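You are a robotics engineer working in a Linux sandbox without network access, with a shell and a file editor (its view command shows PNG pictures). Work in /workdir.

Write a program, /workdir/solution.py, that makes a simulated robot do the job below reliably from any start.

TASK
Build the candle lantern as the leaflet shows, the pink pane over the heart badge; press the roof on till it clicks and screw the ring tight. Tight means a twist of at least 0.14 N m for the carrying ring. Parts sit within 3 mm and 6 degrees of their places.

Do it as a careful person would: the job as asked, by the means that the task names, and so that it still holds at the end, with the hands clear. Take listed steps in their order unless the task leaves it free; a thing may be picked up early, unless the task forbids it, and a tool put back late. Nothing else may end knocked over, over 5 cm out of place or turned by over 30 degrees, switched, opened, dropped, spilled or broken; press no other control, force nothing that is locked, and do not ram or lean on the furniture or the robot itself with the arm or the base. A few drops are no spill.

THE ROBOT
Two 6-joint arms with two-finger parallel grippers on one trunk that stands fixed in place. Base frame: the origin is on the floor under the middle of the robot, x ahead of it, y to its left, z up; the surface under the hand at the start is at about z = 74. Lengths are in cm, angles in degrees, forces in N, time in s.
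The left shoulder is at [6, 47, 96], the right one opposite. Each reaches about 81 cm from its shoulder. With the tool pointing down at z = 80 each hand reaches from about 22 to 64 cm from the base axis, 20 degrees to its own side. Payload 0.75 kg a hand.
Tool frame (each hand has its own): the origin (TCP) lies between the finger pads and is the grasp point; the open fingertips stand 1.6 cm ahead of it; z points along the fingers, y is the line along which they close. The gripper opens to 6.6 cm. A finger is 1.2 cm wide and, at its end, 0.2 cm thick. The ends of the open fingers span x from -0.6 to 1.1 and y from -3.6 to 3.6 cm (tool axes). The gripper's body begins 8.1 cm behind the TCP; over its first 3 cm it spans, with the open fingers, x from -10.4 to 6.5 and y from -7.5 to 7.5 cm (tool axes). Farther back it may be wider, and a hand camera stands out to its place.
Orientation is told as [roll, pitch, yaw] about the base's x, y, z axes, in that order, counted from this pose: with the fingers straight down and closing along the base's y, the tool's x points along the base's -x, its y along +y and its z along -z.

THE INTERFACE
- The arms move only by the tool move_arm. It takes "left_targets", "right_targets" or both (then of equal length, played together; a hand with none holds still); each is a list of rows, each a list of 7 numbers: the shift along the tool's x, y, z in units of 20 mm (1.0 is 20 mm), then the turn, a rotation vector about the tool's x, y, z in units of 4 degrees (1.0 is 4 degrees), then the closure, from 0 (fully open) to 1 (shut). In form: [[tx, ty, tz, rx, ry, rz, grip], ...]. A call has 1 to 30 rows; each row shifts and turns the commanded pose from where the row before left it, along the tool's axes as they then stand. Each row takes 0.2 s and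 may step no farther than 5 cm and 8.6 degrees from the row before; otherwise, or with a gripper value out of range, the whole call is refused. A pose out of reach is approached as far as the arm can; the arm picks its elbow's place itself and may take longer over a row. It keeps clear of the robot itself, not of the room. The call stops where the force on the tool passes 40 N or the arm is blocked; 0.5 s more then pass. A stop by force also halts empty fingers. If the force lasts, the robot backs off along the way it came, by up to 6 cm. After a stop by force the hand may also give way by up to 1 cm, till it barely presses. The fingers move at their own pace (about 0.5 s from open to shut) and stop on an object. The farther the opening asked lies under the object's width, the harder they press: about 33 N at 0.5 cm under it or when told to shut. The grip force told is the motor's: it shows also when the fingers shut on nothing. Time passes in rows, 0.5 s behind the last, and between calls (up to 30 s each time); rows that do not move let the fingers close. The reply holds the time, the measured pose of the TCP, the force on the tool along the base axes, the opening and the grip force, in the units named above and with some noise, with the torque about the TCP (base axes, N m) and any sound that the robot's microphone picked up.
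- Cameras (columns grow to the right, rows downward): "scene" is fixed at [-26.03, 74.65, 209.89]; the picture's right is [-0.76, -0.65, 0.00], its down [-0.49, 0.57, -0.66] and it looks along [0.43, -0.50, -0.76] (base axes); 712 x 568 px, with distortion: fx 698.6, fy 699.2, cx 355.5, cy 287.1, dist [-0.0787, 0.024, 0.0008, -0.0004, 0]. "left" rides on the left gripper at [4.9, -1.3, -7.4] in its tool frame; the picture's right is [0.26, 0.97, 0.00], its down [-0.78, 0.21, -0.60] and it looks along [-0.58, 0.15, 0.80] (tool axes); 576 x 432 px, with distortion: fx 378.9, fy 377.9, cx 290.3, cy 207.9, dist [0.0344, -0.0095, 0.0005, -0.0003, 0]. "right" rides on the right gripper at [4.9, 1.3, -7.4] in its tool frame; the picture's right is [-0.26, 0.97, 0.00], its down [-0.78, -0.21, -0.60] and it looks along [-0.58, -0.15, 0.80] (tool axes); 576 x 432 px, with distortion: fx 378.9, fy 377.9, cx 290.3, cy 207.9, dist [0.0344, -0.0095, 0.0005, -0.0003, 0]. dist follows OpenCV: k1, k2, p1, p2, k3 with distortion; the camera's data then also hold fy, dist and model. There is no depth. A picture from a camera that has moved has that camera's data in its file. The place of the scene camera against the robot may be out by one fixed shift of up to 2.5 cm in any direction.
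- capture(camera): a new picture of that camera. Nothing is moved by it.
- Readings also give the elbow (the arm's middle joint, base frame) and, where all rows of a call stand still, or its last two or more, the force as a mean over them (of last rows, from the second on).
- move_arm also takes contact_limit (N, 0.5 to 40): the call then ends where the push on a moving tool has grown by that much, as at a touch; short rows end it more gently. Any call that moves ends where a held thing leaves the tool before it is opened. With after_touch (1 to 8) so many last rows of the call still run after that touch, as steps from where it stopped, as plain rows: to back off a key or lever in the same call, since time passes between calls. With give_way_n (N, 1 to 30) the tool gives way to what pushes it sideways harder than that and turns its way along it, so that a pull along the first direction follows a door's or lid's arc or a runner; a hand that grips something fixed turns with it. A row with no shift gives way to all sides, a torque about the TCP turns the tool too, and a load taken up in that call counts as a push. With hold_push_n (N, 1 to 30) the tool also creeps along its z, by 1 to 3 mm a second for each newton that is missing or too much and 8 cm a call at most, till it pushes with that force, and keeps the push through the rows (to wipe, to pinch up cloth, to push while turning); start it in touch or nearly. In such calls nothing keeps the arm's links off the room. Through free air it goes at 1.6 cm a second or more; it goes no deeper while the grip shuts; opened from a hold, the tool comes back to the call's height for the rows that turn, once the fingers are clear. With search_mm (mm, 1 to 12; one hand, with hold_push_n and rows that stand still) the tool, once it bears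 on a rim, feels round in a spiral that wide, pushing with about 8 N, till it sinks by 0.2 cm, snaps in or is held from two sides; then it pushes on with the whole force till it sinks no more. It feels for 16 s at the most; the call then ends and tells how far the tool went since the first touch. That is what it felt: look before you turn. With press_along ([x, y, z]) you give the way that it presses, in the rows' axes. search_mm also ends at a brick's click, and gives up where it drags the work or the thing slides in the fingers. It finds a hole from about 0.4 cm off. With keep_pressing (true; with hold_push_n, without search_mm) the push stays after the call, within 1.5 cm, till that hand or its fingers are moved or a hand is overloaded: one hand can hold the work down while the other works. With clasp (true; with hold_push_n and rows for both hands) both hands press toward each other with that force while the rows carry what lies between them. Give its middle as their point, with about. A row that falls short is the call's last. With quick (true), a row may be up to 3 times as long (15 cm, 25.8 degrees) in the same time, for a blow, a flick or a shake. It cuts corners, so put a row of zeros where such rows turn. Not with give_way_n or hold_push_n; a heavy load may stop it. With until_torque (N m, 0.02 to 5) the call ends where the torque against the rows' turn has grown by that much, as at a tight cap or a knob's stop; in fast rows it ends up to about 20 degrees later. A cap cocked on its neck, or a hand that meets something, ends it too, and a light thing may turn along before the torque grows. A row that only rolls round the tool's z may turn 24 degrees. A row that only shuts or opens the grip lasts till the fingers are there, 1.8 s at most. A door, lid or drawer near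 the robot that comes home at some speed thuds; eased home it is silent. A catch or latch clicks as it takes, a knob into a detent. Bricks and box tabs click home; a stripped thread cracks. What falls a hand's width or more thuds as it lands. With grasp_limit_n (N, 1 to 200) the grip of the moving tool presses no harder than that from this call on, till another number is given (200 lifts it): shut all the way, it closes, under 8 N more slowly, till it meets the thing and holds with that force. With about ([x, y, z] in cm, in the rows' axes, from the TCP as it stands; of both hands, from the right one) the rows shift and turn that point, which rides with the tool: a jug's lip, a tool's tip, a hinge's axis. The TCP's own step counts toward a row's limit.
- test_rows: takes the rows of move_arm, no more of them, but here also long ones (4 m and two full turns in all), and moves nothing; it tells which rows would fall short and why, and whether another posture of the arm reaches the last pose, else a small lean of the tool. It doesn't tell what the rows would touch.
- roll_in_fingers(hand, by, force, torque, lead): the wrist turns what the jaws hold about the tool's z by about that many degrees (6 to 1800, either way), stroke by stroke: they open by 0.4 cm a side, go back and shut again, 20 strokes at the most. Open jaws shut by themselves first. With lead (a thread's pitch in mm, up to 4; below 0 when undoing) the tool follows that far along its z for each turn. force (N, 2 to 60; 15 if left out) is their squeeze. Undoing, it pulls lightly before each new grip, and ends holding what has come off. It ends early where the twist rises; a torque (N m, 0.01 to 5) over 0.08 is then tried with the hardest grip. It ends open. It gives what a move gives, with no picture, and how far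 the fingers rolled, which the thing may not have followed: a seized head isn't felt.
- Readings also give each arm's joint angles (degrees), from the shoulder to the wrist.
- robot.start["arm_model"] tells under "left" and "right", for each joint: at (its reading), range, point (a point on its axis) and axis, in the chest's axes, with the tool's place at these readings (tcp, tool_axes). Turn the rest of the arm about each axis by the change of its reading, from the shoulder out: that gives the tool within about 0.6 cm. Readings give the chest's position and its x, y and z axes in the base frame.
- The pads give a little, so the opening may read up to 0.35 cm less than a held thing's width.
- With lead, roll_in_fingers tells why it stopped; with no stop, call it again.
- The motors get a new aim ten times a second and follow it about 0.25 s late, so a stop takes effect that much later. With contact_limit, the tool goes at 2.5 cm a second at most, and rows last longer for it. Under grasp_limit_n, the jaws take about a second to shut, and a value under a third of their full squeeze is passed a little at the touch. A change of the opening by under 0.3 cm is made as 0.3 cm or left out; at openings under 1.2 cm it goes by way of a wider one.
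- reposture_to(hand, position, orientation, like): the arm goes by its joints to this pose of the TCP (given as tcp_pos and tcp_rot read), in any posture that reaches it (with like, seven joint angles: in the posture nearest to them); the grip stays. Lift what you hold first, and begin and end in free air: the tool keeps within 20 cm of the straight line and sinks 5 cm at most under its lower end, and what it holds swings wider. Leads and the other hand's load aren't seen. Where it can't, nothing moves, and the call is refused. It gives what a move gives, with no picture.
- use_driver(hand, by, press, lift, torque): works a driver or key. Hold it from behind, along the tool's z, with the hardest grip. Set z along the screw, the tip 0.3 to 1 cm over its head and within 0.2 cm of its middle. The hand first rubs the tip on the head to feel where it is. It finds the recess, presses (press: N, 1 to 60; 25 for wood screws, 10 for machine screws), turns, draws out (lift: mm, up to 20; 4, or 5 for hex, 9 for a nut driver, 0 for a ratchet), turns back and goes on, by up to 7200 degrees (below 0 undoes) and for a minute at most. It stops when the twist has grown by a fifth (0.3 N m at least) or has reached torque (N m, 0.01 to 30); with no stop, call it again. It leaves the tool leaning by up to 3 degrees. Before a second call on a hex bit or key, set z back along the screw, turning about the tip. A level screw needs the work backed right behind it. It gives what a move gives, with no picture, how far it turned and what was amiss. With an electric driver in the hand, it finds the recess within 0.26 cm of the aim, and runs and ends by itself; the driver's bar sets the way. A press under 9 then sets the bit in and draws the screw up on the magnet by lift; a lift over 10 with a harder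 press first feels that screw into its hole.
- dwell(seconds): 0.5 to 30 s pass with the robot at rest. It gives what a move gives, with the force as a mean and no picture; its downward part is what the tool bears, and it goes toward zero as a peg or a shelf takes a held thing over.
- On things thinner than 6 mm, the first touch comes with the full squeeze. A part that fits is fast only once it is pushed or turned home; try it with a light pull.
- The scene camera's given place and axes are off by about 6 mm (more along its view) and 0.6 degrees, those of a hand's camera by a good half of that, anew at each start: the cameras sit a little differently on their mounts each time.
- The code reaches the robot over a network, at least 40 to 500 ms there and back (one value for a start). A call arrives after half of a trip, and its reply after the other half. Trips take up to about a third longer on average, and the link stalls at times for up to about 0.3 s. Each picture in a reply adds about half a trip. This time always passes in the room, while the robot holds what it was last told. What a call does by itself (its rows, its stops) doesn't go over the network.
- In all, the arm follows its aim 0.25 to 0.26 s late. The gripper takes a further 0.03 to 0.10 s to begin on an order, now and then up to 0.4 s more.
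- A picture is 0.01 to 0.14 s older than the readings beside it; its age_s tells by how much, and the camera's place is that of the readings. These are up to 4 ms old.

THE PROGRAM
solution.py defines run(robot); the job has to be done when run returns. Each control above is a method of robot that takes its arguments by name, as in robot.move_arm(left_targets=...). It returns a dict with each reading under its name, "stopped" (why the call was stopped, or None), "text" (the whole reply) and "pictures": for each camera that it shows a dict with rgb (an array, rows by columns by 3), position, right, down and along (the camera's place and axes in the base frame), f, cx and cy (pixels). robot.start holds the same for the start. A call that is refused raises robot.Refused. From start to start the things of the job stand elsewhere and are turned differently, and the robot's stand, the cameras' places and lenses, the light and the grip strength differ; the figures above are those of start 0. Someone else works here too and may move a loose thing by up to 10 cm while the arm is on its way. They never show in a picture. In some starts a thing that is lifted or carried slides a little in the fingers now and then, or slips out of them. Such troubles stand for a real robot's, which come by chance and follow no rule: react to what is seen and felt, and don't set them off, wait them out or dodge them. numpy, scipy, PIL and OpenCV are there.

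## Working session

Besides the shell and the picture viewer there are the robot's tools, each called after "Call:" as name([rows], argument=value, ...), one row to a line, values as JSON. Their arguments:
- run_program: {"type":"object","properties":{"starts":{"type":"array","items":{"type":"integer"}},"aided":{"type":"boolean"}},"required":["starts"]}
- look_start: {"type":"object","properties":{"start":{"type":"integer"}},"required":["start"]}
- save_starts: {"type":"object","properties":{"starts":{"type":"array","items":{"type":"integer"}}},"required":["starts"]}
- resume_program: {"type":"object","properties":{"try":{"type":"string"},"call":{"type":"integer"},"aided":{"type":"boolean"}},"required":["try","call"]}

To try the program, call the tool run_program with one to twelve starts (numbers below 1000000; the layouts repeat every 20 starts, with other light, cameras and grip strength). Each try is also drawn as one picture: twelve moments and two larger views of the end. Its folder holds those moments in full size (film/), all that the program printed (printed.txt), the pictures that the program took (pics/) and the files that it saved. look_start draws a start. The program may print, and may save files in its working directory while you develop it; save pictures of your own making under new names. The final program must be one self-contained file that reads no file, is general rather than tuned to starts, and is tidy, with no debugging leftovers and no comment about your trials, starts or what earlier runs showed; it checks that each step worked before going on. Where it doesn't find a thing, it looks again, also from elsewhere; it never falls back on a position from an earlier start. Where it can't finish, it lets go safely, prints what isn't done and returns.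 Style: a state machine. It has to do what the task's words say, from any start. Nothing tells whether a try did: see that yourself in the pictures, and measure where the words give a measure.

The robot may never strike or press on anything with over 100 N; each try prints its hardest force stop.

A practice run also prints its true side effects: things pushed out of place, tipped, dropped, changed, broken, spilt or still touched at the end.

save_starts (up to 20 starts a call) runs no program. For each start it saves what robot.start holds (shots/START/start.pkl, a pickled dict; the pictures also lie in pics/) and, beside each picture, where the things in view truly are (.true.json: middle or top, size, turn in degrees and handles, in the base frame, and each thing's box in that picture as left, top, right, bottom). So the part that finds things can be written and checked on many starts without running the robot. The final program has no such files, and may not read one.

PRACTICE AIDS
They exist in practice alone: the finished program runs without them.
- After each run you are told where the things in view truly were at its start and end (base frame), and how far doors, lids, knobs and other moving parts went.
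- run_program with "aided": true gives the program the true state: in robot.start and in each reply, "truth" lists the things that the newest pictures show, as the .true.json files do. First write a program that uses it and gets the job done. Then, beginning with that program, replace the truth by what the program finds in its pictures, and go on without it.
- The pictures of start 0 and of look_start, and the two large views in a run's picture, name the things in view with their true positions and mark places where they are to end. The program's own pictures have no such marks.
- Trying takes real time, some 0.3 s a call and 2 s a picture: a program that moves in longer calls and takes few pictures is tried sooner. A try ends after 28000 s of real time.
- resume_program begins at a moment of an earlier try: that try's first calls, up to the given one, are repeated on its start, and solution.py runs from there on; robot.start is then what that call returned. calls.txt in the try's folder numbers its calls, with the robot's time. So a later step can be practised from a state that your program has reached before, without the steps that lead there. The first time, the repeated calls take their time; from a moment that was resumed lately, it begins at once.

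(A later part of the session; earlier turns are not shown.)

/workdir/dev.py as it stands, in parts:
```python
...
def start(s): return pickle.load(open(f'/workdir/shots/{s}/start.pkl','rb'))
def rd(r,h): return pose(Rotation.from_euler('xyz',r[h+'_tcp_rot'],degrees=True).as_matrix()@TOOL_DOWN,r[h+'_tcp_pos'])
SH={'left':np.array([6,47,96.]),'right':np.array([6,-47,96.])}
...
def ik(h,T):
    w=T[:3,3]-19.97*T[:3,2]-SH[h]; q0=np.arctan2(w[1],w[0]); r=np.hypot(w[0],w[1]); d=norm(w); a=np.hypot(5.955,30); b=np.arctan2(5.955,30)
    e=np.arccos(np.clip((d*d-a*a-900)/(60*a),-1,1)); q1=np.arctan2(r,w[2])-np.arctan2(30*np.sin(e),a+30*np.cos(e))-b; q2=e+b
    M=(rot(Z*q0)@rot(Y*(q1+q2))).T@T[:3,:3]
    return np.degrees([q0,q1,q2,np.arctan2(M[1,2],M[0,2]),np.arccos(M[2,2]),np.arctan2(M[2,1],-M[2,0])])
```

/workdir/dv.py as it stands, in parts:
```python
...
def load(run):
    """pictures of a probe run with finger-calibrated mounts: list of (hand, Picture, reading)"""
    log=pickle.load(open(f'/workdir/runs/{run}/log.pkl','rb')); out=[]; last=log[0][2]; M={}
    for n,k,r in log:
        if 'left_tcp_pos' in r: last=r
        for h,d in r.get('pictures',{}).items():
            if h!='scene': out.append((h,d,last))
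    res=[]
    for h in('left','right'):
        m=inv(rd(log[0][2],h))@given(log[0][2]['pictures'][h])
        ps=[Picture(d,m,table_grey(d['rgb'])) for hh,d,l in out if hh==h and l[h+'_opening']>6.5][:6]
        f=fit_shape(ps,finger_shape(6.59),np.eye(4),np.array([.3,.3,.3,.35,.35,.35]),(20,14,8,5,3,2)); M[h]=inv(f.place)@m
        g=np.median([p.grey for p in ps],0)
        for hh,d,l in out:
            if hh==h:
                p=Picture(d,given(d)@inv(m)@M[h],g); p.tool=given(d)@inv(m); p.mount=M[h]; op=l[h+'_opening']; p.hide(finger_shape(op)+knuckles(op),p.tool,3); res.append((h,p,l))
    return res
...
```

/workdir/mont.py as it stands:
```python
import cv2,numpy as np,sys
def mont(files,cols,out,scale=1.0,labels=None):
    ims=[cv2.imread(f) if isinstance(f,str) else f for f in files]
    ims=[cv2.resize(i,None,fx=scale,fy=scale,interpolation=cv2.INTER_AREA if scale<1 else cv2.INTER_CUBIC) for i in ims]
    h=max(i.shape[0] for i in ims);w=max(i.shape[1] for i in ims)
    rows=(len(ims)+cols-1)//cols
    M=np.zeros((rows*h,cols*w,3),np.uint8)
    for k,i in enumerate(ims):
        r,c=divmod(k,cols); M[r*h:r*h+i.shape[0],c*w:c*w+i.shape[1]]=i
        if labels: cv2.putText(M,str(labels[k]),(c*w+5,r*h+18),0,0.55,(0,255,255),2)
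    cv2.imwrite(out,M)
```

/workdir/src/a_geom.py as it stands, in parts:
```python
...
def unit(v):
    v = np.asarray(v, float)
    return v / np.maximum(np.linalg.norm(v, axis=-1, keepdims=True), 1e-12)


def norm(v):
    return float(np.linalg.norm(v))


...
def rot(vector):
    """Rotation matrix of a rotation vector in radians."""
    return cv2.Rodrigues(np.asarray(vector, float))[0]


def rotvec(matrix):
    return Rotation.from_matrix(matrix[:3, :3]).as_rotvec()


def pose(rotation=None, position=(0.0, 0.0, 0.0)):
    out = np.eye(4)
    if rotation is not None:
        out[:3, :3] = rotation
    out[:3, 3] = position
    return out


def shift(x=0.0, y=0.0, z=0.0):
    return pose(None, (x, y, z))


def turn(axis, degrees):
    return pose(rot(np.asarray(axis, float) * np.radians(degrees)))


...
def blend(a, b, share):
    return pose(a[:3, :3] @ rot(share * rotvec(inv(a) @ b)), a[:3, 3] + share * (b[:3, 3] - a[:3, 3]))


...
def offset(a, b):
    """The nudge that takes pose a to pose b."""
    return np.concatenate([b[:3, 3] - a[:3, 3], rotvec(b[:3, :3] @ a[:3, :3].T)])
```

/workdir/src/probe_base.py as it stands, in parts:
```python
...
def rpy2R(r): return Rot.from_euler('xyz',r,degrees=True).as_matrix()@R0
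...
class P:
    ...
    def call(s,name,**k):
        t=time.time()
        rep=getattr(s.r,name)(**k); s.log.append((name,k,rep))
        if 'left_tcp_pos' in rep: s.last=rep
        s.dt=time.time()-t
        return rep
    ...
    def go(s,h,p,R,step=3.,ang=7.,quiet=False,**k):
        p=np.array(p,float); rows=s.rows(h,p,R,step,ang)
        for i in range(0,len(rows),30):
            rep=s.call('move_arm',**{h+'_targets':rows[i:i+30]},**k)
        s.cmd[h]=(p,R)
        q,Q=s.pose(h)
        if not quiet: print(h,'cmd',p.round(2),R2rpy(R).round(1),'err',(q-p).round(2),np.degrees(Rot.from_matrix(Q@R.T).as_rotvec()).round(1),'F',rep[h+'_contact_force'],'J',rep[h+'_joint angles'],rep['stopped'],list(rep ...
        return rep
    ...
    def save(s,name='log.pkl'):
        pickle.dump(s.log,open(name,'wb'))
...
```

```bash
cd /workdir; cp solution.py old/probe2.py; cat src/probe_base.py > solution.py; cat >> solution.py <<'EOF'
def run(robot):
    s=P(robot)
    s.go('right',[28,-35,108],rpy2R([0,0,0]),quiet=True)
    R=rpy2R([0,0,0])
    p0=np.array([33,5,97.]) if robot.start['left_tcp_pos'][0]<30 else np.array([30,14,99.])
    rad=p0-[6,47,0]; rad[2]=0; rad/=np.linalg.norm(rad); tan=np.cross([0,0,1],rad)
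    s.go('left',p0-2*rad,R); s.go('left',p0,R)
    for d,n in((rad*.03,25),(np.array([0,0,-1.5]),1),(np.array([0,0,-.03]),20),(tan*1.5,1),(tan*.03,20)):
        for i in range(n):
            p0=p0+d; s.go('left',p0,R,quiet=True)
    for i in range(3): s.call('dwell',seconds=2)
    for i in range(3): s.go('left',p0,R,quiet=True)
    for i in range(12):
        p0=p0+rad*(.5 if i%4<2 else -.5); s.go('left',p0,R,quiet=True)
    print(s.call('test_rows',left_targets=[[0,0,1,0,0,0,0]]))
    print(s.call('test_rows',left_targets=[[-15,0,1,0,0,0,0]]))
    s.save()
EOF
```

```text
(no output)
```

Call:
run_program(starts=[0,12])

```text
start 0: the program ran to its end; ended at 81 s after 90 calls; force stops 0; side effects: none; picture: runs/004_start0/film.png
truly, at the start (base frame, cm): lantern frame middle [36.9, 5.3, 79.9], turned -138.0 degrees; cream lantern candle middle [30.0, -27.0, 78.1], turned -127.0 degrees; pink pane middle [45.1, 24.0, 80.3], turned -76.0 degrees; yellow pane middle [35.4, 21.6, 80.3], turned -76.0 degrees; blue pane middle [50.0, 25.2, 80.3], turned -76.0 degrees; green pane middle [40.3, 22.8, 80.3], turned -76.0 degrees; lantern roof middle [47.1, -24.9, 78.1], turned -158.0 degrees; carrying ring middle [41.0, -12.3, 75.9], turned 157.0 degrees; roof board middle [38.1, -17.2, 75.0], turned -71.0 degrees; pane board middle [42.7, 23.4, 75.5], turned -76.0 degrees
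truly, at the end (base frame, cm): lantern frame middle [36.9, 5.3, 79.9], turned -138.0 degrees; cream lantern candle middle [30.0, -27.0, 78.1], turned -127.0 degrees; pink pane middle [45.1, 24.0, 80.3], turned -76.0 degrees; yellow pane middle [35.4, 21.6, 80.3], turned -76.0 degrees; blue pane middle [50.0, 25.2, 80.3], turned -76.0 degrees; green pane middle [40.3, 22.8, 80.3], turned -76.0 degrees; lantern roof middle [47.1, -24.9, 78.1], turned -158.0 degrees; carrying ring middle [41.0, -12.3, 75.9], turned 157.0 degrees; pane board middle [42.7, 23.4, 75.5], turned -76.0 degrees; roof board middle [38.1, -17.2, 75.0], turned -71.0 degrees; lantern leaflet middle [70.6, 11.3, 87.3], turned -77.0 degrees; brass candle cup middle [42.5, -61.3, 75.6], turned -90.0 degrees
left cmd [31.92  6.68 97.  ] [0. 0. 0.] err [-0.02  0.46  0.18] [ 0.5  0.3 -0. ] F [-3.9, 7.0, -0.9] J [57.0, 24.8, 0.0, 72.1, 0.0, 83.7, 57.0] None [] t 4.2 dt 2.3
left cmd [33.  5. 97.] [0. 0. 0.] err [-0.01  0.4   0.08] [0.3 0.1 0.1] F [-4.3, 8.0, -1.8] J [57.1, 29.1, 0.0, 65.2, 0.0, 86.0, 57.1] None [] t 5.0 dt 1.0
{'stopped': None, 'text': 'every row is in reach', 'every row is in reach': '', 'pictures': {}}
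{'stopped': None, 'text': 'left hand would fall short: row 1 (row 1: the arm is stretched; short by 19.4 cm and 0.0 degrees; no clear posture reaches the last pose from here)', 'left hand would fall short': 'row 1 (row 1: the arm is stretched; short by 19.4 cm and 0.0 degrees; no clear posture reaches the last pose from here)', 'pictures': {}}

start 12: the program ran to its end; ended at 80 s after 90 calls; force stops 0; side effects: none; picture: runs/004_start12/film.png
truly, at the start (base frame, cm): lantern frame middle [34.0, 0.6, 79.9], turned -107.0 degrees; cream lantern candle middle [50.3, -26.6, 76.9], turned 53.0 degrees; pink pane middle [42.5, 21.3, 80.3], turned -92.0 degrees; yellow pane middle [32.5, 21.6, 80.3], turned -92.0 degrees; blue pane middle [47.5, 21.2, 80.3], turned -92.0 degrees; green pane middle [37.5, 21.5, 80.3], turned -92.0 degrees; lantern roof middle [31.8, -22.5, 78.3], turned -108.0 degrees; carrying ring middle [44.1, -38.4, 75.1], turned 49.0 degrees; pane board middle [40.0, 21.4, 75.5], turned -92.0 degrees; roof board middle [37.0, -29.1, 75.0], turned -77.0 degrees
truly, at the end (base frame, cm): lantern frame middle [34.0, 0.6, 79.9], turned -107.0 degrees; cream lantern candle middle [50.3, -26.6, 76.9], turned 53.0 degrees; pink pane middle [42.5, 21.3, 80.3], turned -92.0 degrees; yellow pane middle [32.5, 21.6, 80.3], turned -92.0 degrees; blue pane middle [47.5, 21.2, 80.3], turned -92.0 degrees; green pane middle [37.5, 21.5, 80.3], turned -92.0 degrees; lantern roof middle [31.8, -22.5, 78.3], turned -108.0 degrees; carrying ring middle [44.1, -38.4, 75.1], turned 49.0 degrees; pane board middle [40.0, 21.4, 75.5], turned -92.0 degrees; roof board middle [37.0, -29.1, 75.0], turned -77.0 degrees
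left cmd [28.82 15.62 99.  ] [0. 0. 0.] err [ 0.15  0.06 -0.09] [ 0.1  0.2 -0.2] F [1.0, -0.2, 0.3] J [53.7, 7.0, 0.0, 94.9, 0.1, 78.4, 53.4] None [] t 3.8 dt 1.9
left cmd [30. 14. 99.] [0. 0. 0.] err [-0.02  0.28 -0.09] [ 0.2  0.1 -0. ] F [-3.1, 5.6, -2.0] J [53.8, 10.2, 0.0, 90.6, 0.0, 79.5, 53.7] None [] t 4.7 dt 1.2
{'stopped': None, 'text': 'every row is in reach', 'every row is in reach': '', 'pictures': {}}
{'stopped': None, 'text': 'left hand would fall short: row 1 (row 1: the arm is stretched; short by 9.0 cm and 0.0 degrees; no clear posture reaches the last pose from here)', 'left hand would fall short': 'row 1 (row 1: the arm is stretched; short by 9.0 cm and 0.0 degrees; no clear posture reaches the last pose from here)', 'pictures': {}}
```

```bash
cd /workdir; cat > p1.py <<'EOF'
from dv import *
import matplotlib; matplotlib.use('Agg'); import matplotlib.pyplot as plt
fig,ax=plt.subplots(4,2,figsize=(14,10))
for c,run in enumerate(('004_start0','004_start12')):
    log=pickle.load(open(f'runs/{run}/log.pkl','rb'))
    h='left'
    C=rd(log[0][2],h); rows=[]
    for n,k,r in log[1:]:
        if h+'_tcp_pos' not in r: continue
        for x in k.get(h+'_targets',[]): C=C@pose(rot(np.radians(np.array(x[3:6])*4)),np.array(x[:3])*2)
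        T=rd(r,h); q=ik(h,T); qc=ik(h,C)
        rows.append(np.r_[q,qc,r[h+'_contact_force']])
    rows=np.array(rows)[2:]
    for a,j in zip(ax[:,c],(0,1,2,4)):
        a.plot(rows[:,j],'.-');a.plot(rows[:,6+j],'.-');a.grid();a.set_title(f'q{j}')
plt.tight_layout();plt.savefig('v/a.png',dpi=80)
EOF
python p1.py && echo ok
```

```text
Traceback (most recent call last):
  File "/workdir/p1.py", line 2, in <module>
    import matplotlib; matplotlib.use('Agg'); import matplotlib.pyplot as plt
    ^^^^^^^^^^^^^^^^^
ModuleNotFoundError: No module named 'matplotlib'
```

```bash
cd /workdir; cat >> mont.py <<'EOF'
def plot(series,w=700,h=250,title=''):
    im=np.full((h,w,3),255,np.uint8); lo=min(np.min(s) for s in series); hi=max(np.max(s) for s in series)+1e-9
    for s,c in zip(series,((200,0,0),(0,0,220),(0,150,0),(0,0,0))):
        P=np.c_[np.linspace(45,w-5,len(s)),h-8-(np.array(s)-lo)/(hi-lo)*(h-24)].astype(np.int32)
        cv2.polylines(im,[P],False,c,1,cv2.LINE_AA)
        for p in P: cv2.circle(im,tuple(p.tolist()),2,c,-1)
    cv2.putText(im,'%.2f'%hi,(0,20),0,.4,(0,0,0));cv2.putText(im,'%.2f'%lo,(0,h-5),0,.4,(0,0,0));cv2.putText(im,title,(w//2,12),0,.45,(0,0,0))
    return im
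EOF
cat > p1.py <<'EOF'
from dv import *
from mont import plot
ims={}
for c,run in enumerate(('004_start0','004_start12')):
    log=pickle.load(open(f'runs/{run}/log.pkl','rb'))
    h='left'
    C=rd(log[0][2],h); rows=[]
    for n,k,r in log[1:]:
        if h+'_tcp_pos' not in r: continue
        for x in k.get(h+'_targets',[]): C=C@pose(rot(np.radians(np.array(x[3:6])*4)),np.array(x[:3])*2)
        T=rd(r,h); q=ik(h,T); qc=ik(h,C)
        rows.append(np.r_[q,qc,r[h+'_contact_force']])
    rows=np.array(rows)[2:]
    for j in(0,1,2,4): ims[j,c]=plot([rows[:,j],rows[:,6+j]],title=f'q{j} blue=read red=cmd')
mont([ims[k] for k in sorted(ims)],2,'v/a.png')
EOF
python p1.py && echo ok
```

```text
ok
```

View /workdir/v/a.png

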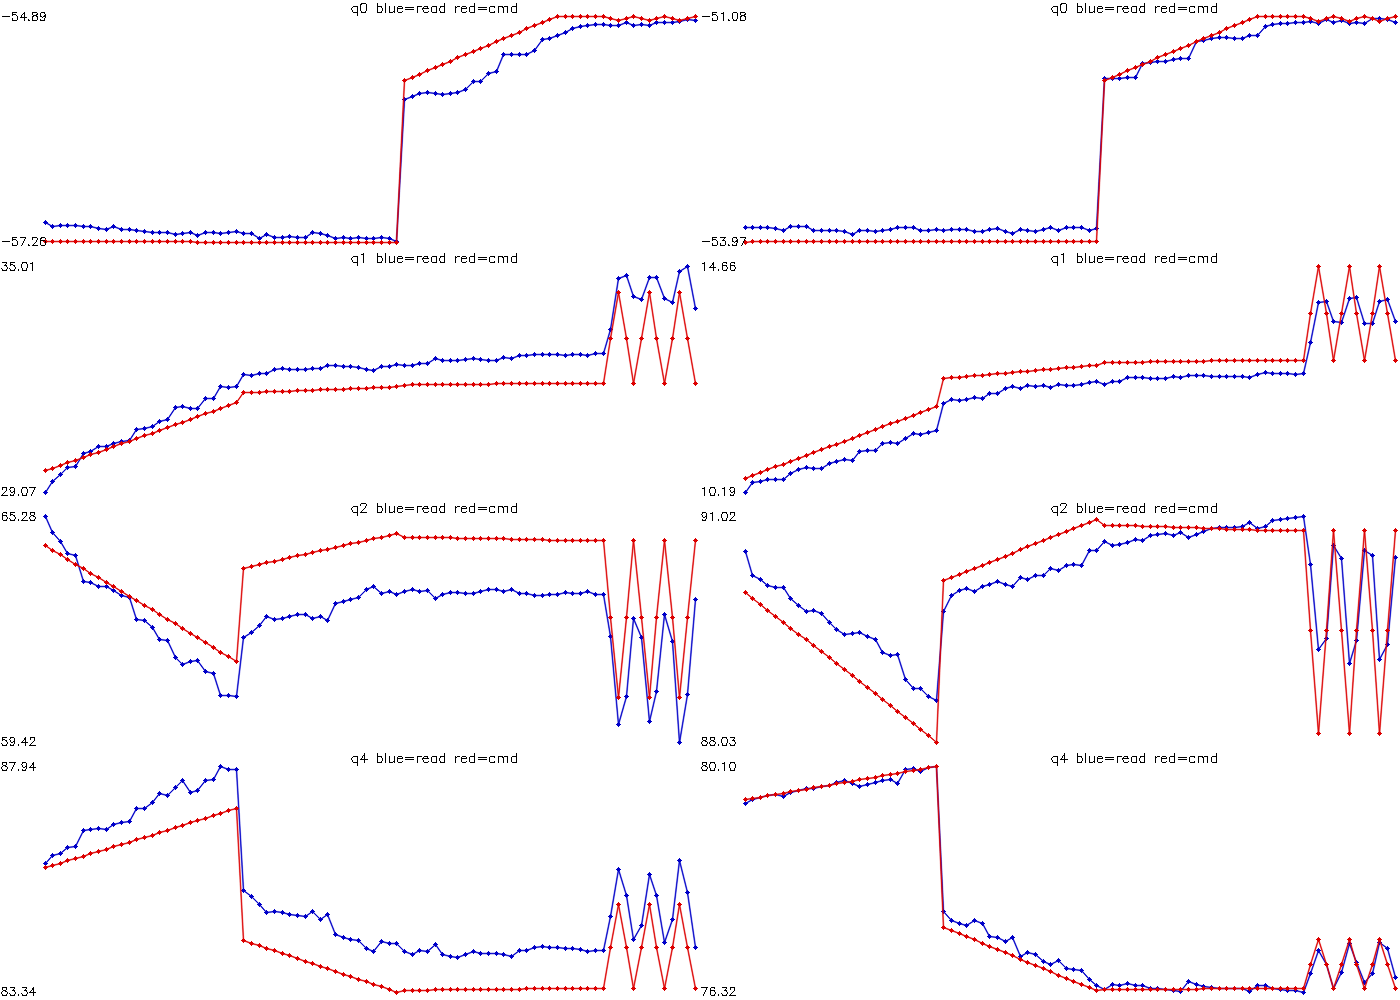

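```bash
cd /workdir; cat > p1.py <<'EOF'
from dv import *
np.set_printoptions(precision=2,suppress=True,linewidth=200)
for c,run in enumerate(('004_start0','004_start12')):
    log=pickle.load(open(f'runs/{run}/log.pkl','rb'))
    h='left'
    C=rd(log[0][2],h); rows=[]
    for n,k,r in log[1:]:
        if h+'_tcp_pos' not in r: continue
        for x in k.get(h+'_targets',[]): C=C@pose(rot(np.radians(np.array(x[3:6])*4)),np.array(x[:3])*2)
        T=rd(r,h); rad=unit((C[:3,3]-SH[h])*[1,1,0]); B=np.array([rad,np.cross(Z,rad),Z])
        rows.append(np.r_[B@(T[:3,3]-C[:3,3]),B@np.array(r[h+'_contact_force']),r['time_s']])
    rows=np.array(rows)[2:]
    for a,b,j in((0,26,0),(26,47,2),(47,74,1)):
        print(run,'axis',j,'err mm',np.round(rows[a:b,j]*10,1)); print('     F',np.round(rows[a:b,3+j],1))
    print(rows[:6,6])
print(log[20][2]['text'])
EOF
python p1.py
```

```text
004_start0 axis 0 err mm [-3.4 -2.5 -2.1 -1.6 -1.7 -0.6 -0.7 -0.8 -1.  -1.2 -1.1 -1.3 -0.4 -0.5 -0.6 -0.3 -0.4  0.5  0.4  0.7  0.1  0.3  0.1  1.   0.9  0.7]
     F [ -9.1  -8.7  -8.9  -8.7  -8.   -8.7  -7.1  -8.9  -8.2  -8.6  -8.9  -7.6 -10.1  -8.9  -9.6  -8.8  -9.2  -9.2  -5.1  -2.9  -8.7  -9.3  -8.8  -8.2  -9.5  -3.5]
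004_start0 axis 2 err mm [5.3 5.1 3.9 3.  2.6 2.7 2.9 3.1 3.3 3.7 3.9 4.  2.2 2.3 2.4 2.6 2.3 2.4 2.6 2.7 3.1]
     F [1.2 2.4 2.3 1.7 0.2 1.3 0.6 0.5 1.  0.8 1.6 1.5 2.8 2.3 2.1 1.6 1.7 2.1 1.6 1.4 1.6]
004_start0 axis 1 err mm [-1.2 -1.3 -1.6 -1.7 -2.  -2.2 -2.5 -2.7 -2.9 -2.3 -2.6 -2.2 -2.3 -1.  -1.3 -1.4 -1.7 -1.9 -1.2 -1.4 -1.4 -1.1 -0.8 -0.6 -0.5 -0.4 -0.4]
     F [ 0.  -0.8  0.2 -0.4 -0.5 -0.9 -0.6 -1.2 -1.  -0.7 -0.4 -1.3 -0.  -1.  -0.4 -0.9  0.2 -0.5 -0.1 -0.3 -1.   0.2 -1.  -1.   0.2 -0.1 -0.5]
[5.  5.9 6.8 7.6 8.5 9.3]
004_start12 axis 0 err mm [-2.4 -1.4 -1.5 -1.6 -1.8 -2.  -1.8 -1.7 -1.8 -2.2 -2.4 -2.2 -2.3 -2.4 -2.6 -2.7 -2.8 -3.1 -2.7 -2.8 -3.  -2.6 -2.4 -2.5 -2.5 -2.7]
     F [-6.4 -6.9 -5.9 -5.4 -6.1 -6.  -6.6 -6.7 -6.4 -5.2 -5.3 -7.  -6.6 -6.8 -5.1 -6.3 -7.1 -6.3 -6.7 -7.4 -6.3 -6.1 -7.  -6.8 -6.6 -6.3]
004_start12 axis 2 err mm [5.7 4.3 4.4 4.5 4.7 4.8 4.2 4.4 4.2 4.3 4.2 4.3 4.5 4.6 4.7 4.8 4.9 5.1 5.3 4.3 4.4]
     F [2.4 2.2 1.8 2.  1.1 2.2 2.  1.8 1.7 2.5 2.7 2.4 2.3 1.7 2.8 2.1 1.7 2.1 1.6 1.5 2. ]
004_start12 axis 1 err mm [ 0.3  0.1 -0.2 -0.5 -0.7  0.2  0.  -0.1 -0.4 -0.6 -0.8 -1.1  0.1 -0.1 -0.2 -0.4 -0.7 -1.1 -1.3 -1.4 -1.5 -0.9 -0.8 -0.6 -0.6 -0.6 -0.6]
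     F [ 1.2  0.3 -0.8 -0.3 -0.3 -0.  -0.2 -1.1 -0.2 -0.6 -1.5 -0.  -0.8 -0.8 -0.   0.9 -0.4 -1.2 -0.9 -1.  -0.3 -0.3  0.  -1.  -0.3 -0.5  0.5]
[4.7 5.5 6.3 7.1 7.9 8.8]
time_s: 18.6
left_tcp_pos: [30.21, 13.9, 98.92]
left_tcp_rot: [0.2, 0.1, -0.1]
left_contact_force: [-3.6, 5.2, -2.4]
left_torque: [-0.02, 0.03, -0.05]
left_opening: 6.6
left_finger_force: 0.0
left_joint angles: [53.8, 11.0, 0.0, 89.3, 0.0, 79.9, 53.7]
left_elbow: [12.81, 37.6, 124.31]
right_tcp_pos: [28.11, -34.99, 107.83]
right_tcp_rot: [0.6, 0.1, 0.0]
right_contact_force: [2.0, 2.5, 1.4]
right_torque: [-0.03, -0.05, -0.04]
right_opening: 6.6
right_finger_force: 0.0
right_joint angles: [28.0, -20.4, 0.0, 107.3, 0.6, 92.9, 28.0]
right_elbow: [1.69, -49.32, 126.22]
left joints allow a turn about the tool's z of: [230.0, -120.0]
chest position: [-0.02, -0.01, 96.0]
chest axes: [[1.0, 0.0, 0.0], [0.0, 1.0, 0.0], [0.0, 0.0, 1.0]]
```

```bash
cd /workdir
cat > src/c_arm.py <<'EOF'


# ----------------------------------------------------------------------------------------------
# The arms. Joints: waist, shoulder, elbow, forearm roll, wrist bend, tool roll
# ----------------------------------------------------------------------------------------------
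UPPER_ARM, FOREARM, HAND = np.array([5.955, 0.0, 30.0]), 30.0, 19.97
JOINT_RANGE = np.array([(-170, 170), (-100, 66), (30, 170), (-120, 120), (12, 122), (-171, 171)], float)
JOINT_PLAY = np.array([0.3, 0.7, 0.55, 0.33, 0.15, 0.36])
FULL_OPENING = 6.6


def links(shoulder, joints):
    """The poses after each joint, and last that of the tool."""
    out = [pose(None, shoulder)]
    for angle, axis, length in zip(joints, (Z, Y, Y, Z, Y, Z), (0 * Z, 0 * Z, UPPER_ARM, FOREARM * Z, 0 * Z, 0 * Z)):
        out.append(out[-1] @ pose(rot(axis * np.radians(angle)), length))
    return out[1:] + [out[-1] @ shift(z=HAND)]


def joints_for(shoulder, tool):
    """The joint angles for a tool pose, elbow up; a pose out of reach gives a straight elbow."""
    wrist = tool[:3, 3] - HAND * tool[:3, 2] - shoulder
    upper, lean = norm(UPPER_ARM), np.arctan2(UPPER_ARM[0], UPPER_ARM[2])
    bend = np.arccos(np.clip((wrist @ wrist - upper ** 2 - FOREARM ** 2) / (2 * upper * FOREARM), -1.0, 1.0))
    waist = np.arctan2(wrist[1], wrist[0])
    lift = (np.arctan2(np.hypot(wrist[0], wrist[1]), wrist[2]) - lean
            - np.arctan2(FOREARM * np.sin(bend), upper + FOREARM * np.cos(bend)))
    rest = (rot(Z * waist) @ rot(Y * (lift + bend + lean))).T @ tool[:3, :3]
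    return np.degrees([waist, lift, bend + lean, np.arctan2(rest[1, 2], rest[0, 2]),
                       np.arccos(np.clip(rest[2, 2], -1.0, 1.0)), np.arctan2(rest[2, 1], -rest[2, 0])])


def camera_pose(data):
    axes = np.column_stack([data["right"], data["down"], data["along"]])
    return pose(Rotation.from_matrix(axes).as_matrix(), data["position"])


class Arm:
    """One arm: what it reads, by how much that is wrong, and what it was last told."""

    def __init__(self, side, start):
        self.side = side
        self.shoulder = np.add(start["chest position"], start["arm_model"][side]["point"][1])
        self.error = np.zeros(12)  # joint offsets, shift of the shoulder, turn of the camera about the TCP
        self.read(start)
        self.command, self.grip = self.reading, 0.0
        self.bias, self.play = np.zeros(6), JOINT_PLAY.copy()
        self.nominal_mount = self.mount = inv(self.reading) @ camera_pose(start["pictures"][side])

    def read(self, reply):
        angles = Rotation.from_euler("xyz", reply[self.side + "_tcp_rot"], degrees=True)
        self.reading = pose(angles.as_matrix() @ TOOL_DOWN, reply[self.side + "_tcp_pos"])
        self.joints = joints_for(self.shoulder, self.reading)
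        self.opening = reply[self.side + "_opening"]

    def true_links(self, joints, error=None):
        error = self.error if error is None else error
        return links(self.shoulder + error[6:9], joints + error[:6])

    def tool_at(self, joints):
        return self.true_links(joints)[-1]

    def camera_at(self, joints, error=None):
        error = self.error if error is None else error
        return self.true_links(joints, error)[-1] @ pose(rot(np.radians(error[9:]))) @ self.mount

    @property
    def tool(self):
        return self.tool_at(self.joints)

    def solve(self, tool):
        return joints_for(self.shoulder + self.error[6:9], tool) - self.error[:6]

    @staticmethod
    def ease(joints):
        """How many degrees are left to the nearest end of a joint's useful range."""
        return float(np.min(np.minimum(joints - JOINT_RANGE[:, 0], JOINT_RANGE[:, 1] - joints)))

    def line(self, start, goal, step=2.0):
        """The joint path that takes the tool straight from one pose to another."""
        distance, angle = gap(start, goal)
        count = int(np.ceil(max(distance / step, angle / 6.0, 1e-9)))
        return [self.solve(blend(start, goal, (k + 1) / count)) for k in range(count)]

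    def sweep(self, start, goal):
        """The path that takes the joints evenly from one posture to another."""
        distance, angle = gap(self.tool_at(start), self.tool_at(goal))
        count = int(np.ceil(max(distance / 3.0, angle / 7.0, np.abs(goal - start).max() / 7.5, 1e-9)))
        return [start + (goal - start) * (k + 1) / count for k in range(count)]

    def rows_to(self, joints):
        """The rows that take the command to a posture."""
        goal = links(self.shoulder, joints)[-1]
        distance, angle = gap(self.command, goal)
        count = int(np.ceil(max(distance / 4.8, angle / 8.4, 1e-9)))
        rows = []
        for left in range(count, 0, -1):
            following = blend(self.command, goal, 1.0 / left)
            step = inv(self.command) @ following
            rows.append([*(step[:3, 3] / 2.0).tolist(), *(np.degrees(rotvec(step)) / 4.0).tolist(), self.grip])
            self.command = following
        return rows

    def rows_along(self, path):
        """Rows for a joint path: each joint is led by its friction's play, and left in the middle of it."""
        rows, before, sense = [], self.joints, np.zeros(6)
        for joints in path:
            sense = np.clip((joints - before) / 0.03, -1.0, 1.0)
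            rows += self.rows_to(joints + self.bias + sense * self.play)
            before = joints
        rows += 2 * self.rows_to(path[-1] + self.bias + sense * self.play)
        return rows + self.rows_to(path[-1] + self.bias), sense

    def learn(self, start, goal, sense):
        """Takes what each driven joint missed its goal by into the command's bias."""
        miss = goal - self.joints
        moved = np.abs(self.joints - start) > 0.06
        self.bias += np.clip(miss, -1.0, 1.0) * np.where(moved, 0.7, 0.5) * (np.abs(sense) > 0.99)
EOF
cat > build.py <<'EOF'
import sys,glob
parts=sorted(glob.glob('/workdir/src/[a-z]_*.py'))
extra=sys.argv[1:]
open('/workdir/solution.py','w').write(''.join(open(p).read() for p in parts+extra))
EOF
cat > probe3.py <<'EOF'

import pickle
def run(robot):
    L,R=Arm('left',robot.start),Arm('right',robot.start); log=[]
    def follow(a,path):
        start=a.joints; rows,sense=a.rows_along(path)
        for i in range(0,len(rows),30): rep=robot.move_arm(**{a.side+'_targets':rows[i:i+30]})
        a.read(rep); log.append((a.side,start,path[-1],sense,a.bias.copy(),a.joints,rep)); a.learn(start,path[-1],sense); return rep
    follow(R,R.sweep(R.joints,R.solve(shift(28,-35,108)@pose(TOOL_DOWN))))
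    rng=np.random.default_rng(1); np.set_printoptions(precision=2,suppress=True,linewidth=170)
    for k in range(6):
        T=shift(33+rng.uniform(-2,2),5+rng.uniform(-2,2),101)@turn(Z,rng.uniform(-100,0))@pose(TOOL_DOWN)@turn(Y,rng.uniform(-10,10))
        follow(L,L.sweep(L.joints,L.solve(T)))
        for m in range(3):
            if m: T=shift(*rng.normal(0,.15,3))@T
            for it in range(4):
                if m or it: follow(L,[L.solve(T)])
                e=offset(T@shift(z=8),L.tool@shift(z=8)); print(k,m,it,e[:3]*10,np.degrees(e[3:]),L.joints-L.solve(T))
        for m in range(3):
            T=shift(z=-1.5)@T; follow(L,L.line(L.tool,T,.75)); e=offset(T@shift(z=8),L.tool@shift(z=8)); print('down',e[:3]*10,np.degrees(e[3:]))
    pickle.dump(log,open('log.pkl','wb'))
EOF
python build.py probe3.py; python -c "import solution"
```

```text
(no output)
```

Call:
run_program(starts=[0,12,19])

```text
start 0: the program ran to its end; ended at 145 s after 91 calls; force stops 0; side effects: none; picture: runs/005_start0/film.png
truly, at the start (base frame, cm): lantern frame middle [36.9, 5.3, 79.9], turned -138.0 degrees; cream lantern candle middle [30.0, -27.0, 78.1], turned -127.0 degrees; pink pane middle [45.1, 24.0, 80.3], turned -76.0 degrees; yellow pane middle [35.4, 21.6, 80.3], turned -76.0 degrees; blue pane middle [50.0, 25.2, 80.3], turned -76.0 degrees; green pane middle [40.3, 22.8, 80.3], turned -76.0 degrees; lantern roof middle [47.1, -24.9, 78.1], turned -158.0 degrees; carrying ring middle [41.0, -12.3, 75.9], turned 157.0 degrees; roof board middle [38.1, -17.2, 75.0], turned -71.0 degrees; pane board middle [42.7, 23.4, 75.5], turned -76.0 degrees
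truly, at the end (base frame, cm): lantern frame middle [36.9, 5.3, 79.9], turned -138.0 degrees; cream lantern candle middle [30.0, -27.0, 78.1], turned -127.0 degrees; pink pane middle [45.1, 24.0, 80.3], turned -76.0 degrees; yellow pane middle [35.4, 21.6, 80.3], turned -76.0 degrees; blue pane middle [50.0, 25.2, 80.3], turned -76.0 degrees; green pane middle [40.3, 22.8, 80.3], turned -76.0 degrees; lantern roof middle [47.1, -24.9, 78.1], turned -158.0 degrees; carrying ring middle [41.0, -12.3, 75.9], turned 157.0 degrees; roof board middle [38.1, -17.2, 75.0], turned -71.0 degrees; pane board middle [42.7, 23.4, 75.5], turned -76.0 degrees; lantern leaflet middle [70.6, 11.3, 87.3], turned -77.0 degrees; brass candle cup middle [42.5, -61.3, 75.6], turned -90.0 degrees
11  0.08  0.09 -0.32 -0.08]
3 2 3 [-1.9  -0.38  2.21] [-0.35  0.19 -0.05] [-0.01 -0.39  0.22 -0.35 -0.03  0.03]
down [-0.86  2.11 -1.67] [0.5  0.16 0.01]
down [ 1.5  -2.19 -1.4 ] [ 0.07 -0.09  0.13]
down [ 0.62 -0.51  0.2 ] [-0.15 -0.11  0.14]
4 0 0 [-0.84  1.79  2.12] [ 0.07  0.12 -0.2 ] [ 0.05 -0.36  0.24 -0.03  0.24  0.26]
4 0 1 [1.   0.1  1.48] [-0.07 -0.12 -0.22] [ 0.05  0.03 -0.35  0.1   0.19  0.3 ]
4 0 2 [-0.84 -0.15  0.19] [-0.18  0.26 -0.17] [ 0.07 -0.12  0.16 -0.3  -0.05  0.2 ]
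4 0 3 [ 1.69 -1.52 -0.73] [-0.13 -0.25  0.27] [ 0.01  0.33 -0.47  0.1  -0.1  -0.25]
4 1 0 [-0.31  0.59 -3.08] [0.33 0.3  0.21] [ 0.06  0.35  0.02 -0.09  0.08 -0.17]
4 1 1 [ 1.27 -1.21 -0.37] [-0.04 -0.22 -0.13] [-0.05  0.31 -0.49  0.17  0.02  0.11]
4 1 2 [-0.2  -0.22  0.46] [ 0.1   0.03 -0.01] [-0.05  0.21 -0.46  0.03  0.34 -0.02]
4 1 3 [-0.62 -0.09 -0.07] [-0.09 -0.03 -0.01] [-0.05 -0.25  0.44 -0.04 -0.29 -0.05]
4 2 0 [ 1.29 -1.07  1.36] [-0.23 -0.27 -0.03] [-0.    0.06 -0.4   0.11 -0.    0.05]
4 2 1 [-2.15  1.9   0.48] [0.33 0.3  0.21] [-0.03 -0.19  0.29 -0.1   0.35 -0.25]
4 2 2 [-0.5   1.39  3.33] [ 0.1   0.03 -0.21] [ 0.01 -0.16 -0.34  0.06  0.59  0.25]
4 2 3 [-2.05  0.93 -2.94] [0.21 0.37 0.23] [-0.01 -0.17  0.9  -0.23 -0.35 -0.29]
down [ 1.02 -0.5  -1.41] [-0.04 -0.22 -0.13]
down [ 0.32 -0.34  0.51] [ 0.    0.   -0.11]
down [-0.56  0.52  0.19] [-0.09 -0.03 -0.01]
5 0 0 [0.33 0.4  0.82] [ 0.05 -0.15 -0.03] [-0.03 -0.08 -0.01  0.16  0.05  0.01]
5 0 1 [-1.39  1.3   0.46] [0.19 0.22 0.07] [-0.01 -0.11  0.08 -0.09  0.32 -0.07]
5 0 2 [ 0.7  -0.88  2.74] [-0.26 -0.15 -0.36] [ 0.04 -0.08 -0.37 -0.05  0.12  0.41]
5 0 3 [-1.42  1.16 -0.75] [0.22 0.32 0.17] [ 0.01  0.    0.1  -0.14  0.26 -0.16]
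5 1 0 [ 0.8  -0.34  1.16] [-0.08 -0.21  0.16] [-0.03 -0.01 -0.19  0.16  0.03 -0.18]
5 1 1 [-0.55 -0.81 -0.27] [-0.2   0.04  0.14] [-0.03 -0.07  0.18 -0.12 -0.24 -0.2 ]
5 1 2 [1.13 1.6  1.33] [ 0.18 -0.09  0.09] [ 0.11 -0.04 -0.19  0.17  0.33  0.06]
5 1 3 [-1.04 -0.65 -1.08] [-0.07  0.1   0.05] [-0.07 -0.02  0.23 -0.11 -0.21 -0.15]
5 2 0 [ 0.8  -1.37  0.45] [-0.39 -0.21 -0.27] [ 0.03 -0.17  0.23 -0.05 -0.52  0.26]
5 2 1 [-0.45  0.74  0.77] [0.15 0.13 0.07] [ 0.01  0.05 -0.25 -0.03  0.4  -0.04]
5 2 2 [ 0.12  1.31 -3.71] [ 0.21  0.   -0.02] [ 0.03 -0.11  0.88  0.11 -0.6   0.01]
5 2 3 [ 0.52 -2.12  2.75] [-0.39 -0.21  0.03] [-0.06  0.04 -0.55 -0.02  0.08 -0.09]
down [ 0.99 -0.96  0.12] [-0.04 -0.12 -0.14]
down [ 0.89 -0.65 -0.78] [-0.04 -0.12 -0.04]
down [-0.53  1.33 -1.44] [0.28 0.19 0.18]

start 12: the program ran to its end; ended at 144 s after 91 calls; force stops 0; side effects: none; picture: runs/005_start12/film.png
truly, at the start (base frame, cm): lantern frame middle [34.0, 0.6, 79.9], turned -107.0 degrees; cream lantern candle middle [50.3, -26.6, 76.9], turned 53.0 degrees; pink pane middle [42.5, 21.3, 80.3], turned -92.0 degrees; yellow pane middle [32.5, 21.6, 80.3], turned -92.0 degrees; blue pane middle [47.5, 21.2, 80.3], turned -92.0 degrees; green pane middle [37.5, 21.5, 80.3], turned -92.0 degrees; lantern roof middle [31.8, -22.5, 78.3], turned -108.0 degrees; carrying ring middle [44.1, -38.4, 75.1], turned 49.0 degrees; pane board middle [40.0, 21.4, 75.5], turned -92.0 degrees; roof board middle [37.0, -29.1, 75.0], turned -77.0 degrees
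truly, at the end (base frame, cm): lantern frame middle [34.0, 0.6, 79.9], turned -107.0 degrees; cream lantern candle middle [50.3, -26.6, 76.9], turned 53.0 degrees; pink pane middle [42.5, 21.3, 80.3], turned -92.0 degrees; yellow pane middle [32.5, 21.6, 80.3], turned -92.0 degrees; blue pane middle [47.5, 21.2, 80.3], turned -92.0 degrees; green pane middle [37.5, 21.5, 80.3], turned -92.0 degrees; lantern roof middle [31.8, -22.5, 78.3], turned -108.0 degrees; carrying ring middle [44.1, -38.4, 75.1], turned 49.0 degrees; pane board middle [40.0, 21.4, 75.5], turned -92.0 degrees; roof board middle [37.0, -29.1, 75.0], turned -77.0 degrees; lantern leaflet middle [67.3, -14.7, 87.3], turned -85.0 degrees
-0.01 -0.18]
3 2 3 [-0.37 -0.7   1.02] [-0.22  0.24  0.04] [ 0.11  0.03 -0.24 -0.32  0.15  0.05]
down [-1.2   2.24 -3.97] [ 0.59  0.12 -0.09]
down [ 0.21  1.12 -0.28] [-0.    0.26 -0.06]
down [-0.31  1.    1.6 ] [ 0.07 -0.09  0.33]
4 0 0 [ 0.71 -1.84  1.27] [-0.16 -0.15 -0.02] [-0.07  0.38 -0.95  0.03  0.35 -0.03]
4 0 1 [ 0.88 -2.35 -2.95] [-0.31  0.01  0.  ] [ 0.04  0.27  0.05 -0.19 -0.58 -0.02]
4 0 2 [ 2.32 -2.03  3.12] [-0.37 -0.52 -0.06] [-0.04  0.23 -1.06  0.24  0.24  0.07]
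4 0 3 [-1.19  0.76 -3.73] [0.28 0.49 0.04] [ 0.08  0.19  0.44 -0.26 -0.12 -0.01]
4 1 0 [-1.09  1.62  1.3 ] [ 0.35 -0.11 -0.13] [-0.16 -0.24  0.21  0.29  0.26  0.03]
4 1 1 [-0.57 -0.12  2.01] [-0.19 -0.05 -0.11] [-0.03 -0.28  0.08 -0.05  0.    0.07]
4 1 2 [ 0.84 -0.56  0.15] [ 0.    0.   -0.01] [ 0.04  0.34 -0.63  0.01  0.29  0.06]
4 1 3 [-1.01  0.04 -2.24] [ 0.07  0.12 -0.1 ] [-0.06 -0.12  0.65 -0.07 -0.41  0.01]
4 2 0 [ 2.16 -0.52  1.53] [-0.48 -0.14  0.19] [ 0.26 -0.12 -0.14 -0.15 -0.22  0.03]
4 2 1 [-2.86  2.92 -0.93] [ 0.84  0.34 -0.1 ] [-0.18  0.02  0.25  0.18  0.62 -0.04]
4 2 2 [ 0.54 -2.19  5.59] [-0.82 -0.03  0.01] [ 0.15 -0.09 -1.   -0.43  0.39  0.08]
4 2 3 [ 0.32  0.71 -3.34] [ 0.4  -0.3  -0.06] [-0.18 -0.04  0.76  0.46 -0.54 -0.07]
down [-0.32 -0.22 -0.87] [ 0.02  0.31 -0.07]
down [ 0.02 -0.6  -0.61] [-0.04 -0.22 -0.13]
down [-0.68  3.02 -1.09] [0.5  0.45 0.33]
5 0 0 [-0.83 -1.21 -1.05] [-0.2  -0.27 -0.45] [-0.2  -0.3   0.73  0.11 -0.76  0.2 ]
5 0 1 [ 0.24 -0.11  2.52] [-0.32 -0.02  0.03] [ 0.1  -0.26 -0.03 -0.16  0.01  0.06]
5 0 2 [-1.06  0.98  1.6 ] [ 0.18 -0.09 -0.01] [-0.14 -0.21  0.04  0.18  0.28 -0.1 ]
5 0 3 [0.01 0.64 1.26] [-0.    0.29  0.05] [ 0.18  0.08 -0.4  -0.26  0.46  0.14]
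5 1 0 [-0.61  1.04 -0.08] [ 0.21  0.   -0.02] [-0.06 -0.09  0.15  0.11  0.12 -0.03]
5 1 1 [ 0.29 -0.75 -0.27] [-0.29  0.08  0.03] [ 0.1  -0.06  0.15 -0.22 -0.3   0.04]
5 1 2 [0.45 0.09 0.55] [ 0.33 -0.25 -0.09] [-0.16  0.23 -0.48  0.39  0.4  -0.01]
5 1 3 [-0.99 -0.8  -2.31] [-0.19  0.36  0.13] [ 0.07  0.05  0.33 -0.4  -0.35 -0.11]
5 2 0 [0.04 1.01 0.85] [ 0.08 -0.37 -0.11] [-0.13 -0.39  0.52  0.36 -0.27 -0.01]
5 2 1 [-0.08  0.56  1.77] [-0.13  0.23  0.14] [ 0.16 -0.08 -0.23 -0.26  0.31  0.02]
5 2 2 [-0.01  0.31 -0.48] [ 0.14 -0.19 -0.01] [-0.11 -0.05  0.19  0.24 -0.11 -0.09]
5 2 3 [ 1.59 -2.56 -1.27] [-0.36 -0.11  0.13] [ 0.05  0.32 -0.27 -0.08 -0.4  -0.12]
down [-0.37  1.45 -1.21] [ 0.02  0.07 -0.04]
down [-1.6   0.79  3.07] [ 0.06  0.16 -0.04]
down [ 0.48 -0.51 -0.91] [0.12 0.04 0.07]

start 19: the program ran to its end; ended at 154 s after 91 calls; force stops 0; side effects: none; picture: runs/005_start19/film.png
truly, at the start (base frame, cm): lantern frame middle [40.9, -2.3, 79.9], turned 24.0 degrees; cream lantern candle middle [26.3, -25.2, 78.1], turned -111.0 degrees; pink pane middle [36.9, 20.9, 80.3], turned -79.0 degrees; yellow pane middle [27.1, 19.0, 80.3], turned -79.0 degrees; blue pane middle [41.9, 21.8, 80.3], turned -79.0 degrees; green pane middle [32.0, 20.0, 80.3], turned -79.0 degrees; lantern roof middle [37.9, -30.2, 78.3], turned -38.0 degrees; carrying ring middle [24.3, -16.4, 74.7], turned 161.0 degrees; pane board middle [34.5, 20.4, 75.5], turned -79.0 degrees; roof board middle [35.7, -27.5, 75.0], turned -89.0 degrees; lantern leaflet middle [68.2, 3.6, 87.3], turned -104.0 degrees
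truly, at the end (base frame, cm): lantern frame middle [40.9, -2.3, 79.9], turned 24.0 degrees; cream lantern candle middle [26.3, -25.2, 78.1], turned -111.0 degrees; pink pane middle [36.9, 20.9, 80.3], turned -79.0 degrees; yellow pane middle [27.1, 19.0, 80.3], turned -79.0 degrees; blue pane middle [41.9, 21.8, 80.3], turned -79.0 degrees; green pane middle [32.0, 20.0, 80.3], turned -79.0 degrees; lantern roof middle [37.9, -30.2, 78.3], turned -38.0 degrees; carrying ring middle [24.3, -16.4, 74.7], turned 161.0 degrees; pane board middle [34.5, 20.4, 75.5], turned -79.0 degrees; roof board middle [35.7, -27.5, 75.0], turned -89.0 degrees; lantern leaflet middle [68.2, 3.6, 87.3], turned -104.0 degrees
-0.08]
3 2 3 [-0.16 -1.28  1.  ] [-0.21  0.02  0.04] [-0.02  0.06 -0.29 -0.13  0.06 -0.07]
down [-0.54  2.3  -0.88] [ 0.33  0.01 -0.38]
down [-1.35 -0.86  1.71] [-0.26  0.15  0.24]
down [-0.86  0.07  0.92] [-0.04  0.17 -0.16]
4 0 0 [ 1.97 -1.18  0.94] [-0.33 -0.3   0.27] [ 0.09  0.06 -0.34  0.05 -0.16 -0.18]
4 0 1 [ 0.18 -0.35 -0.3 ] [-0.03  0.1  -0.1 ] [ 0.04  0.17 -0.24 -0.08  0.1   0.13]
4 0 2 [ 0.09 -0.44 -0.68] [ 0.13 -0.07 -0.02] [-0.09  0.22 -0.24  0.12  0.1  -0.04]
4 0 3 [-1.54 -0.78 -0.3 ] [-0.05  0.19 -0.19] [-0.1   0.01  0.04 -0.18  0.01  0.06]
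4 1 0 [ 0.35  1.81 -0.1 ] [ 0.35 -0.11  0.27] [ 0.01 -0.07  0.18  0.26  0.13 -0.21]
4 1 1 [ 1.38 -3.21 -1.13] [-0.48 -0.14 -0.31] [-0.01  0.33 -0.42 -0.12 -0.39  0.27]
4 1 2 [-0.36  1.75 -1.  ] [ 0.29  0.08 -0.11] [ 0.02 -0.16  0.51  0.11 -0.07  0.14]
4 1 3 [-0.39 -0.77  4.1 ] [-0.29 -0.08  0.29] [-0.02 -0.07 -0.7  -0.12  0.5  -0.31]
4 2 0 [-0.21  1.35 -0.04] [ 0.29  0.08 -0.01] [ 0.01  0.04 -0.03  0.1   0.28  0.05]
4 2 1 [ 0.62 -1.25 -0.74] [-0.29 -0.08 -0.01] [ 0.03 -0.03  0.16 -0.09 -0.42  0.01]
4 2 2 [ 1.35  0.8  -0.17] [ 0.18 -0.26  0.05] [ 0.01  0.03 -0.01  0.32 -0.01  0.  ]
4 2 3 [-0.67 -0.32 -1.29] [-0.05  0.19  0.01] [ 0.02  0.    0.25 -0.2  -0.19 -0.03]
down [ 0.48  0.4  -2.86] [0.19 0.06 0.29]
down [-0.81  0.6  -2.44] [ 0.24  0.27 -0.39]
down [ 0.53 -0.36  0.29] [-0.07 -0.12  0.28]
5 0 0 [-0.91  1.21  0.97] [ 0.06  0.16 -0.04] [ 0.05 -0.21  0.14 -0.12  0.2   0.09]
5 0 1 [ 1.36 -0.24  2.43] [ 0.02 -0.25 -0.03] [-0.    0.13 -0.66  0.22  0.41  0.06]
5 0 2 [-1.61 -0.05 -1.13] [-0.13  0.23 -0.06] [-0.01 -0.21  0.55 -0.27 -0.33  0.01]
5 0 3 [-0.18  1.94 -0.11] [0.21 0.   0.08] [ 0.03 -0.22  0.38  0.11  0.03 -0.04]
5 1 0 [-0.53 -0.28  2.35] [-0.23 -0.05 -0.06] [-0.02 -0.26 -0.   -0.08  0.04  0.03]
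5 1 1 [-0.53  0.02  0.  ] [ 0.06  0.16 -0.04] [ 0.01  0.09 -0.18 -0.11  0.21  0.05]
5 1 2 [ 0.75 -0.13  0.53] [-0.01 -0.02  0.26] [ 0.04  0.14 -0.33  0.03  0.19 -0.21]
5 1 3 [ 0.89 -1.86 -0.94] [-0.26 -0.15 -0.26] [-0.    0.11  0.01 -0.04 -0.44  0.22]
5 2 0 [-0.12  1.94  0.36] [0.28 0.19 0.28] [ 0.1   0.01 -0.12 -0.    0.45 -0.15]
5 2 1 [-0.63  0.36 -1.01] [ 0.12  0.04 -0.13] [-0.05 -0.04  0.26  0.03 -0.1   0.07]
5 2 2 [ 0.81 -2.14 -0.35] [-0.39 -0.21 -0.07] [-0.03  0.01  0.08 -0.03 -0.54  0.  ]
5 2 3 [ 0.6  -1.07  0.85] [-0.2  -0.27 -0.05] [-0.07 -0.07 -0.01  0.13 -0.24 -0.03]
down [-2.3   2.3  -0.37] [ 0.35  0.38 -0.02]
down [0.5  1.06 1.22] [ 0.14 -0.19  0.29]
down [-0.95  0.11  0.9 ] [-0.2   0.04 -0.26]
```

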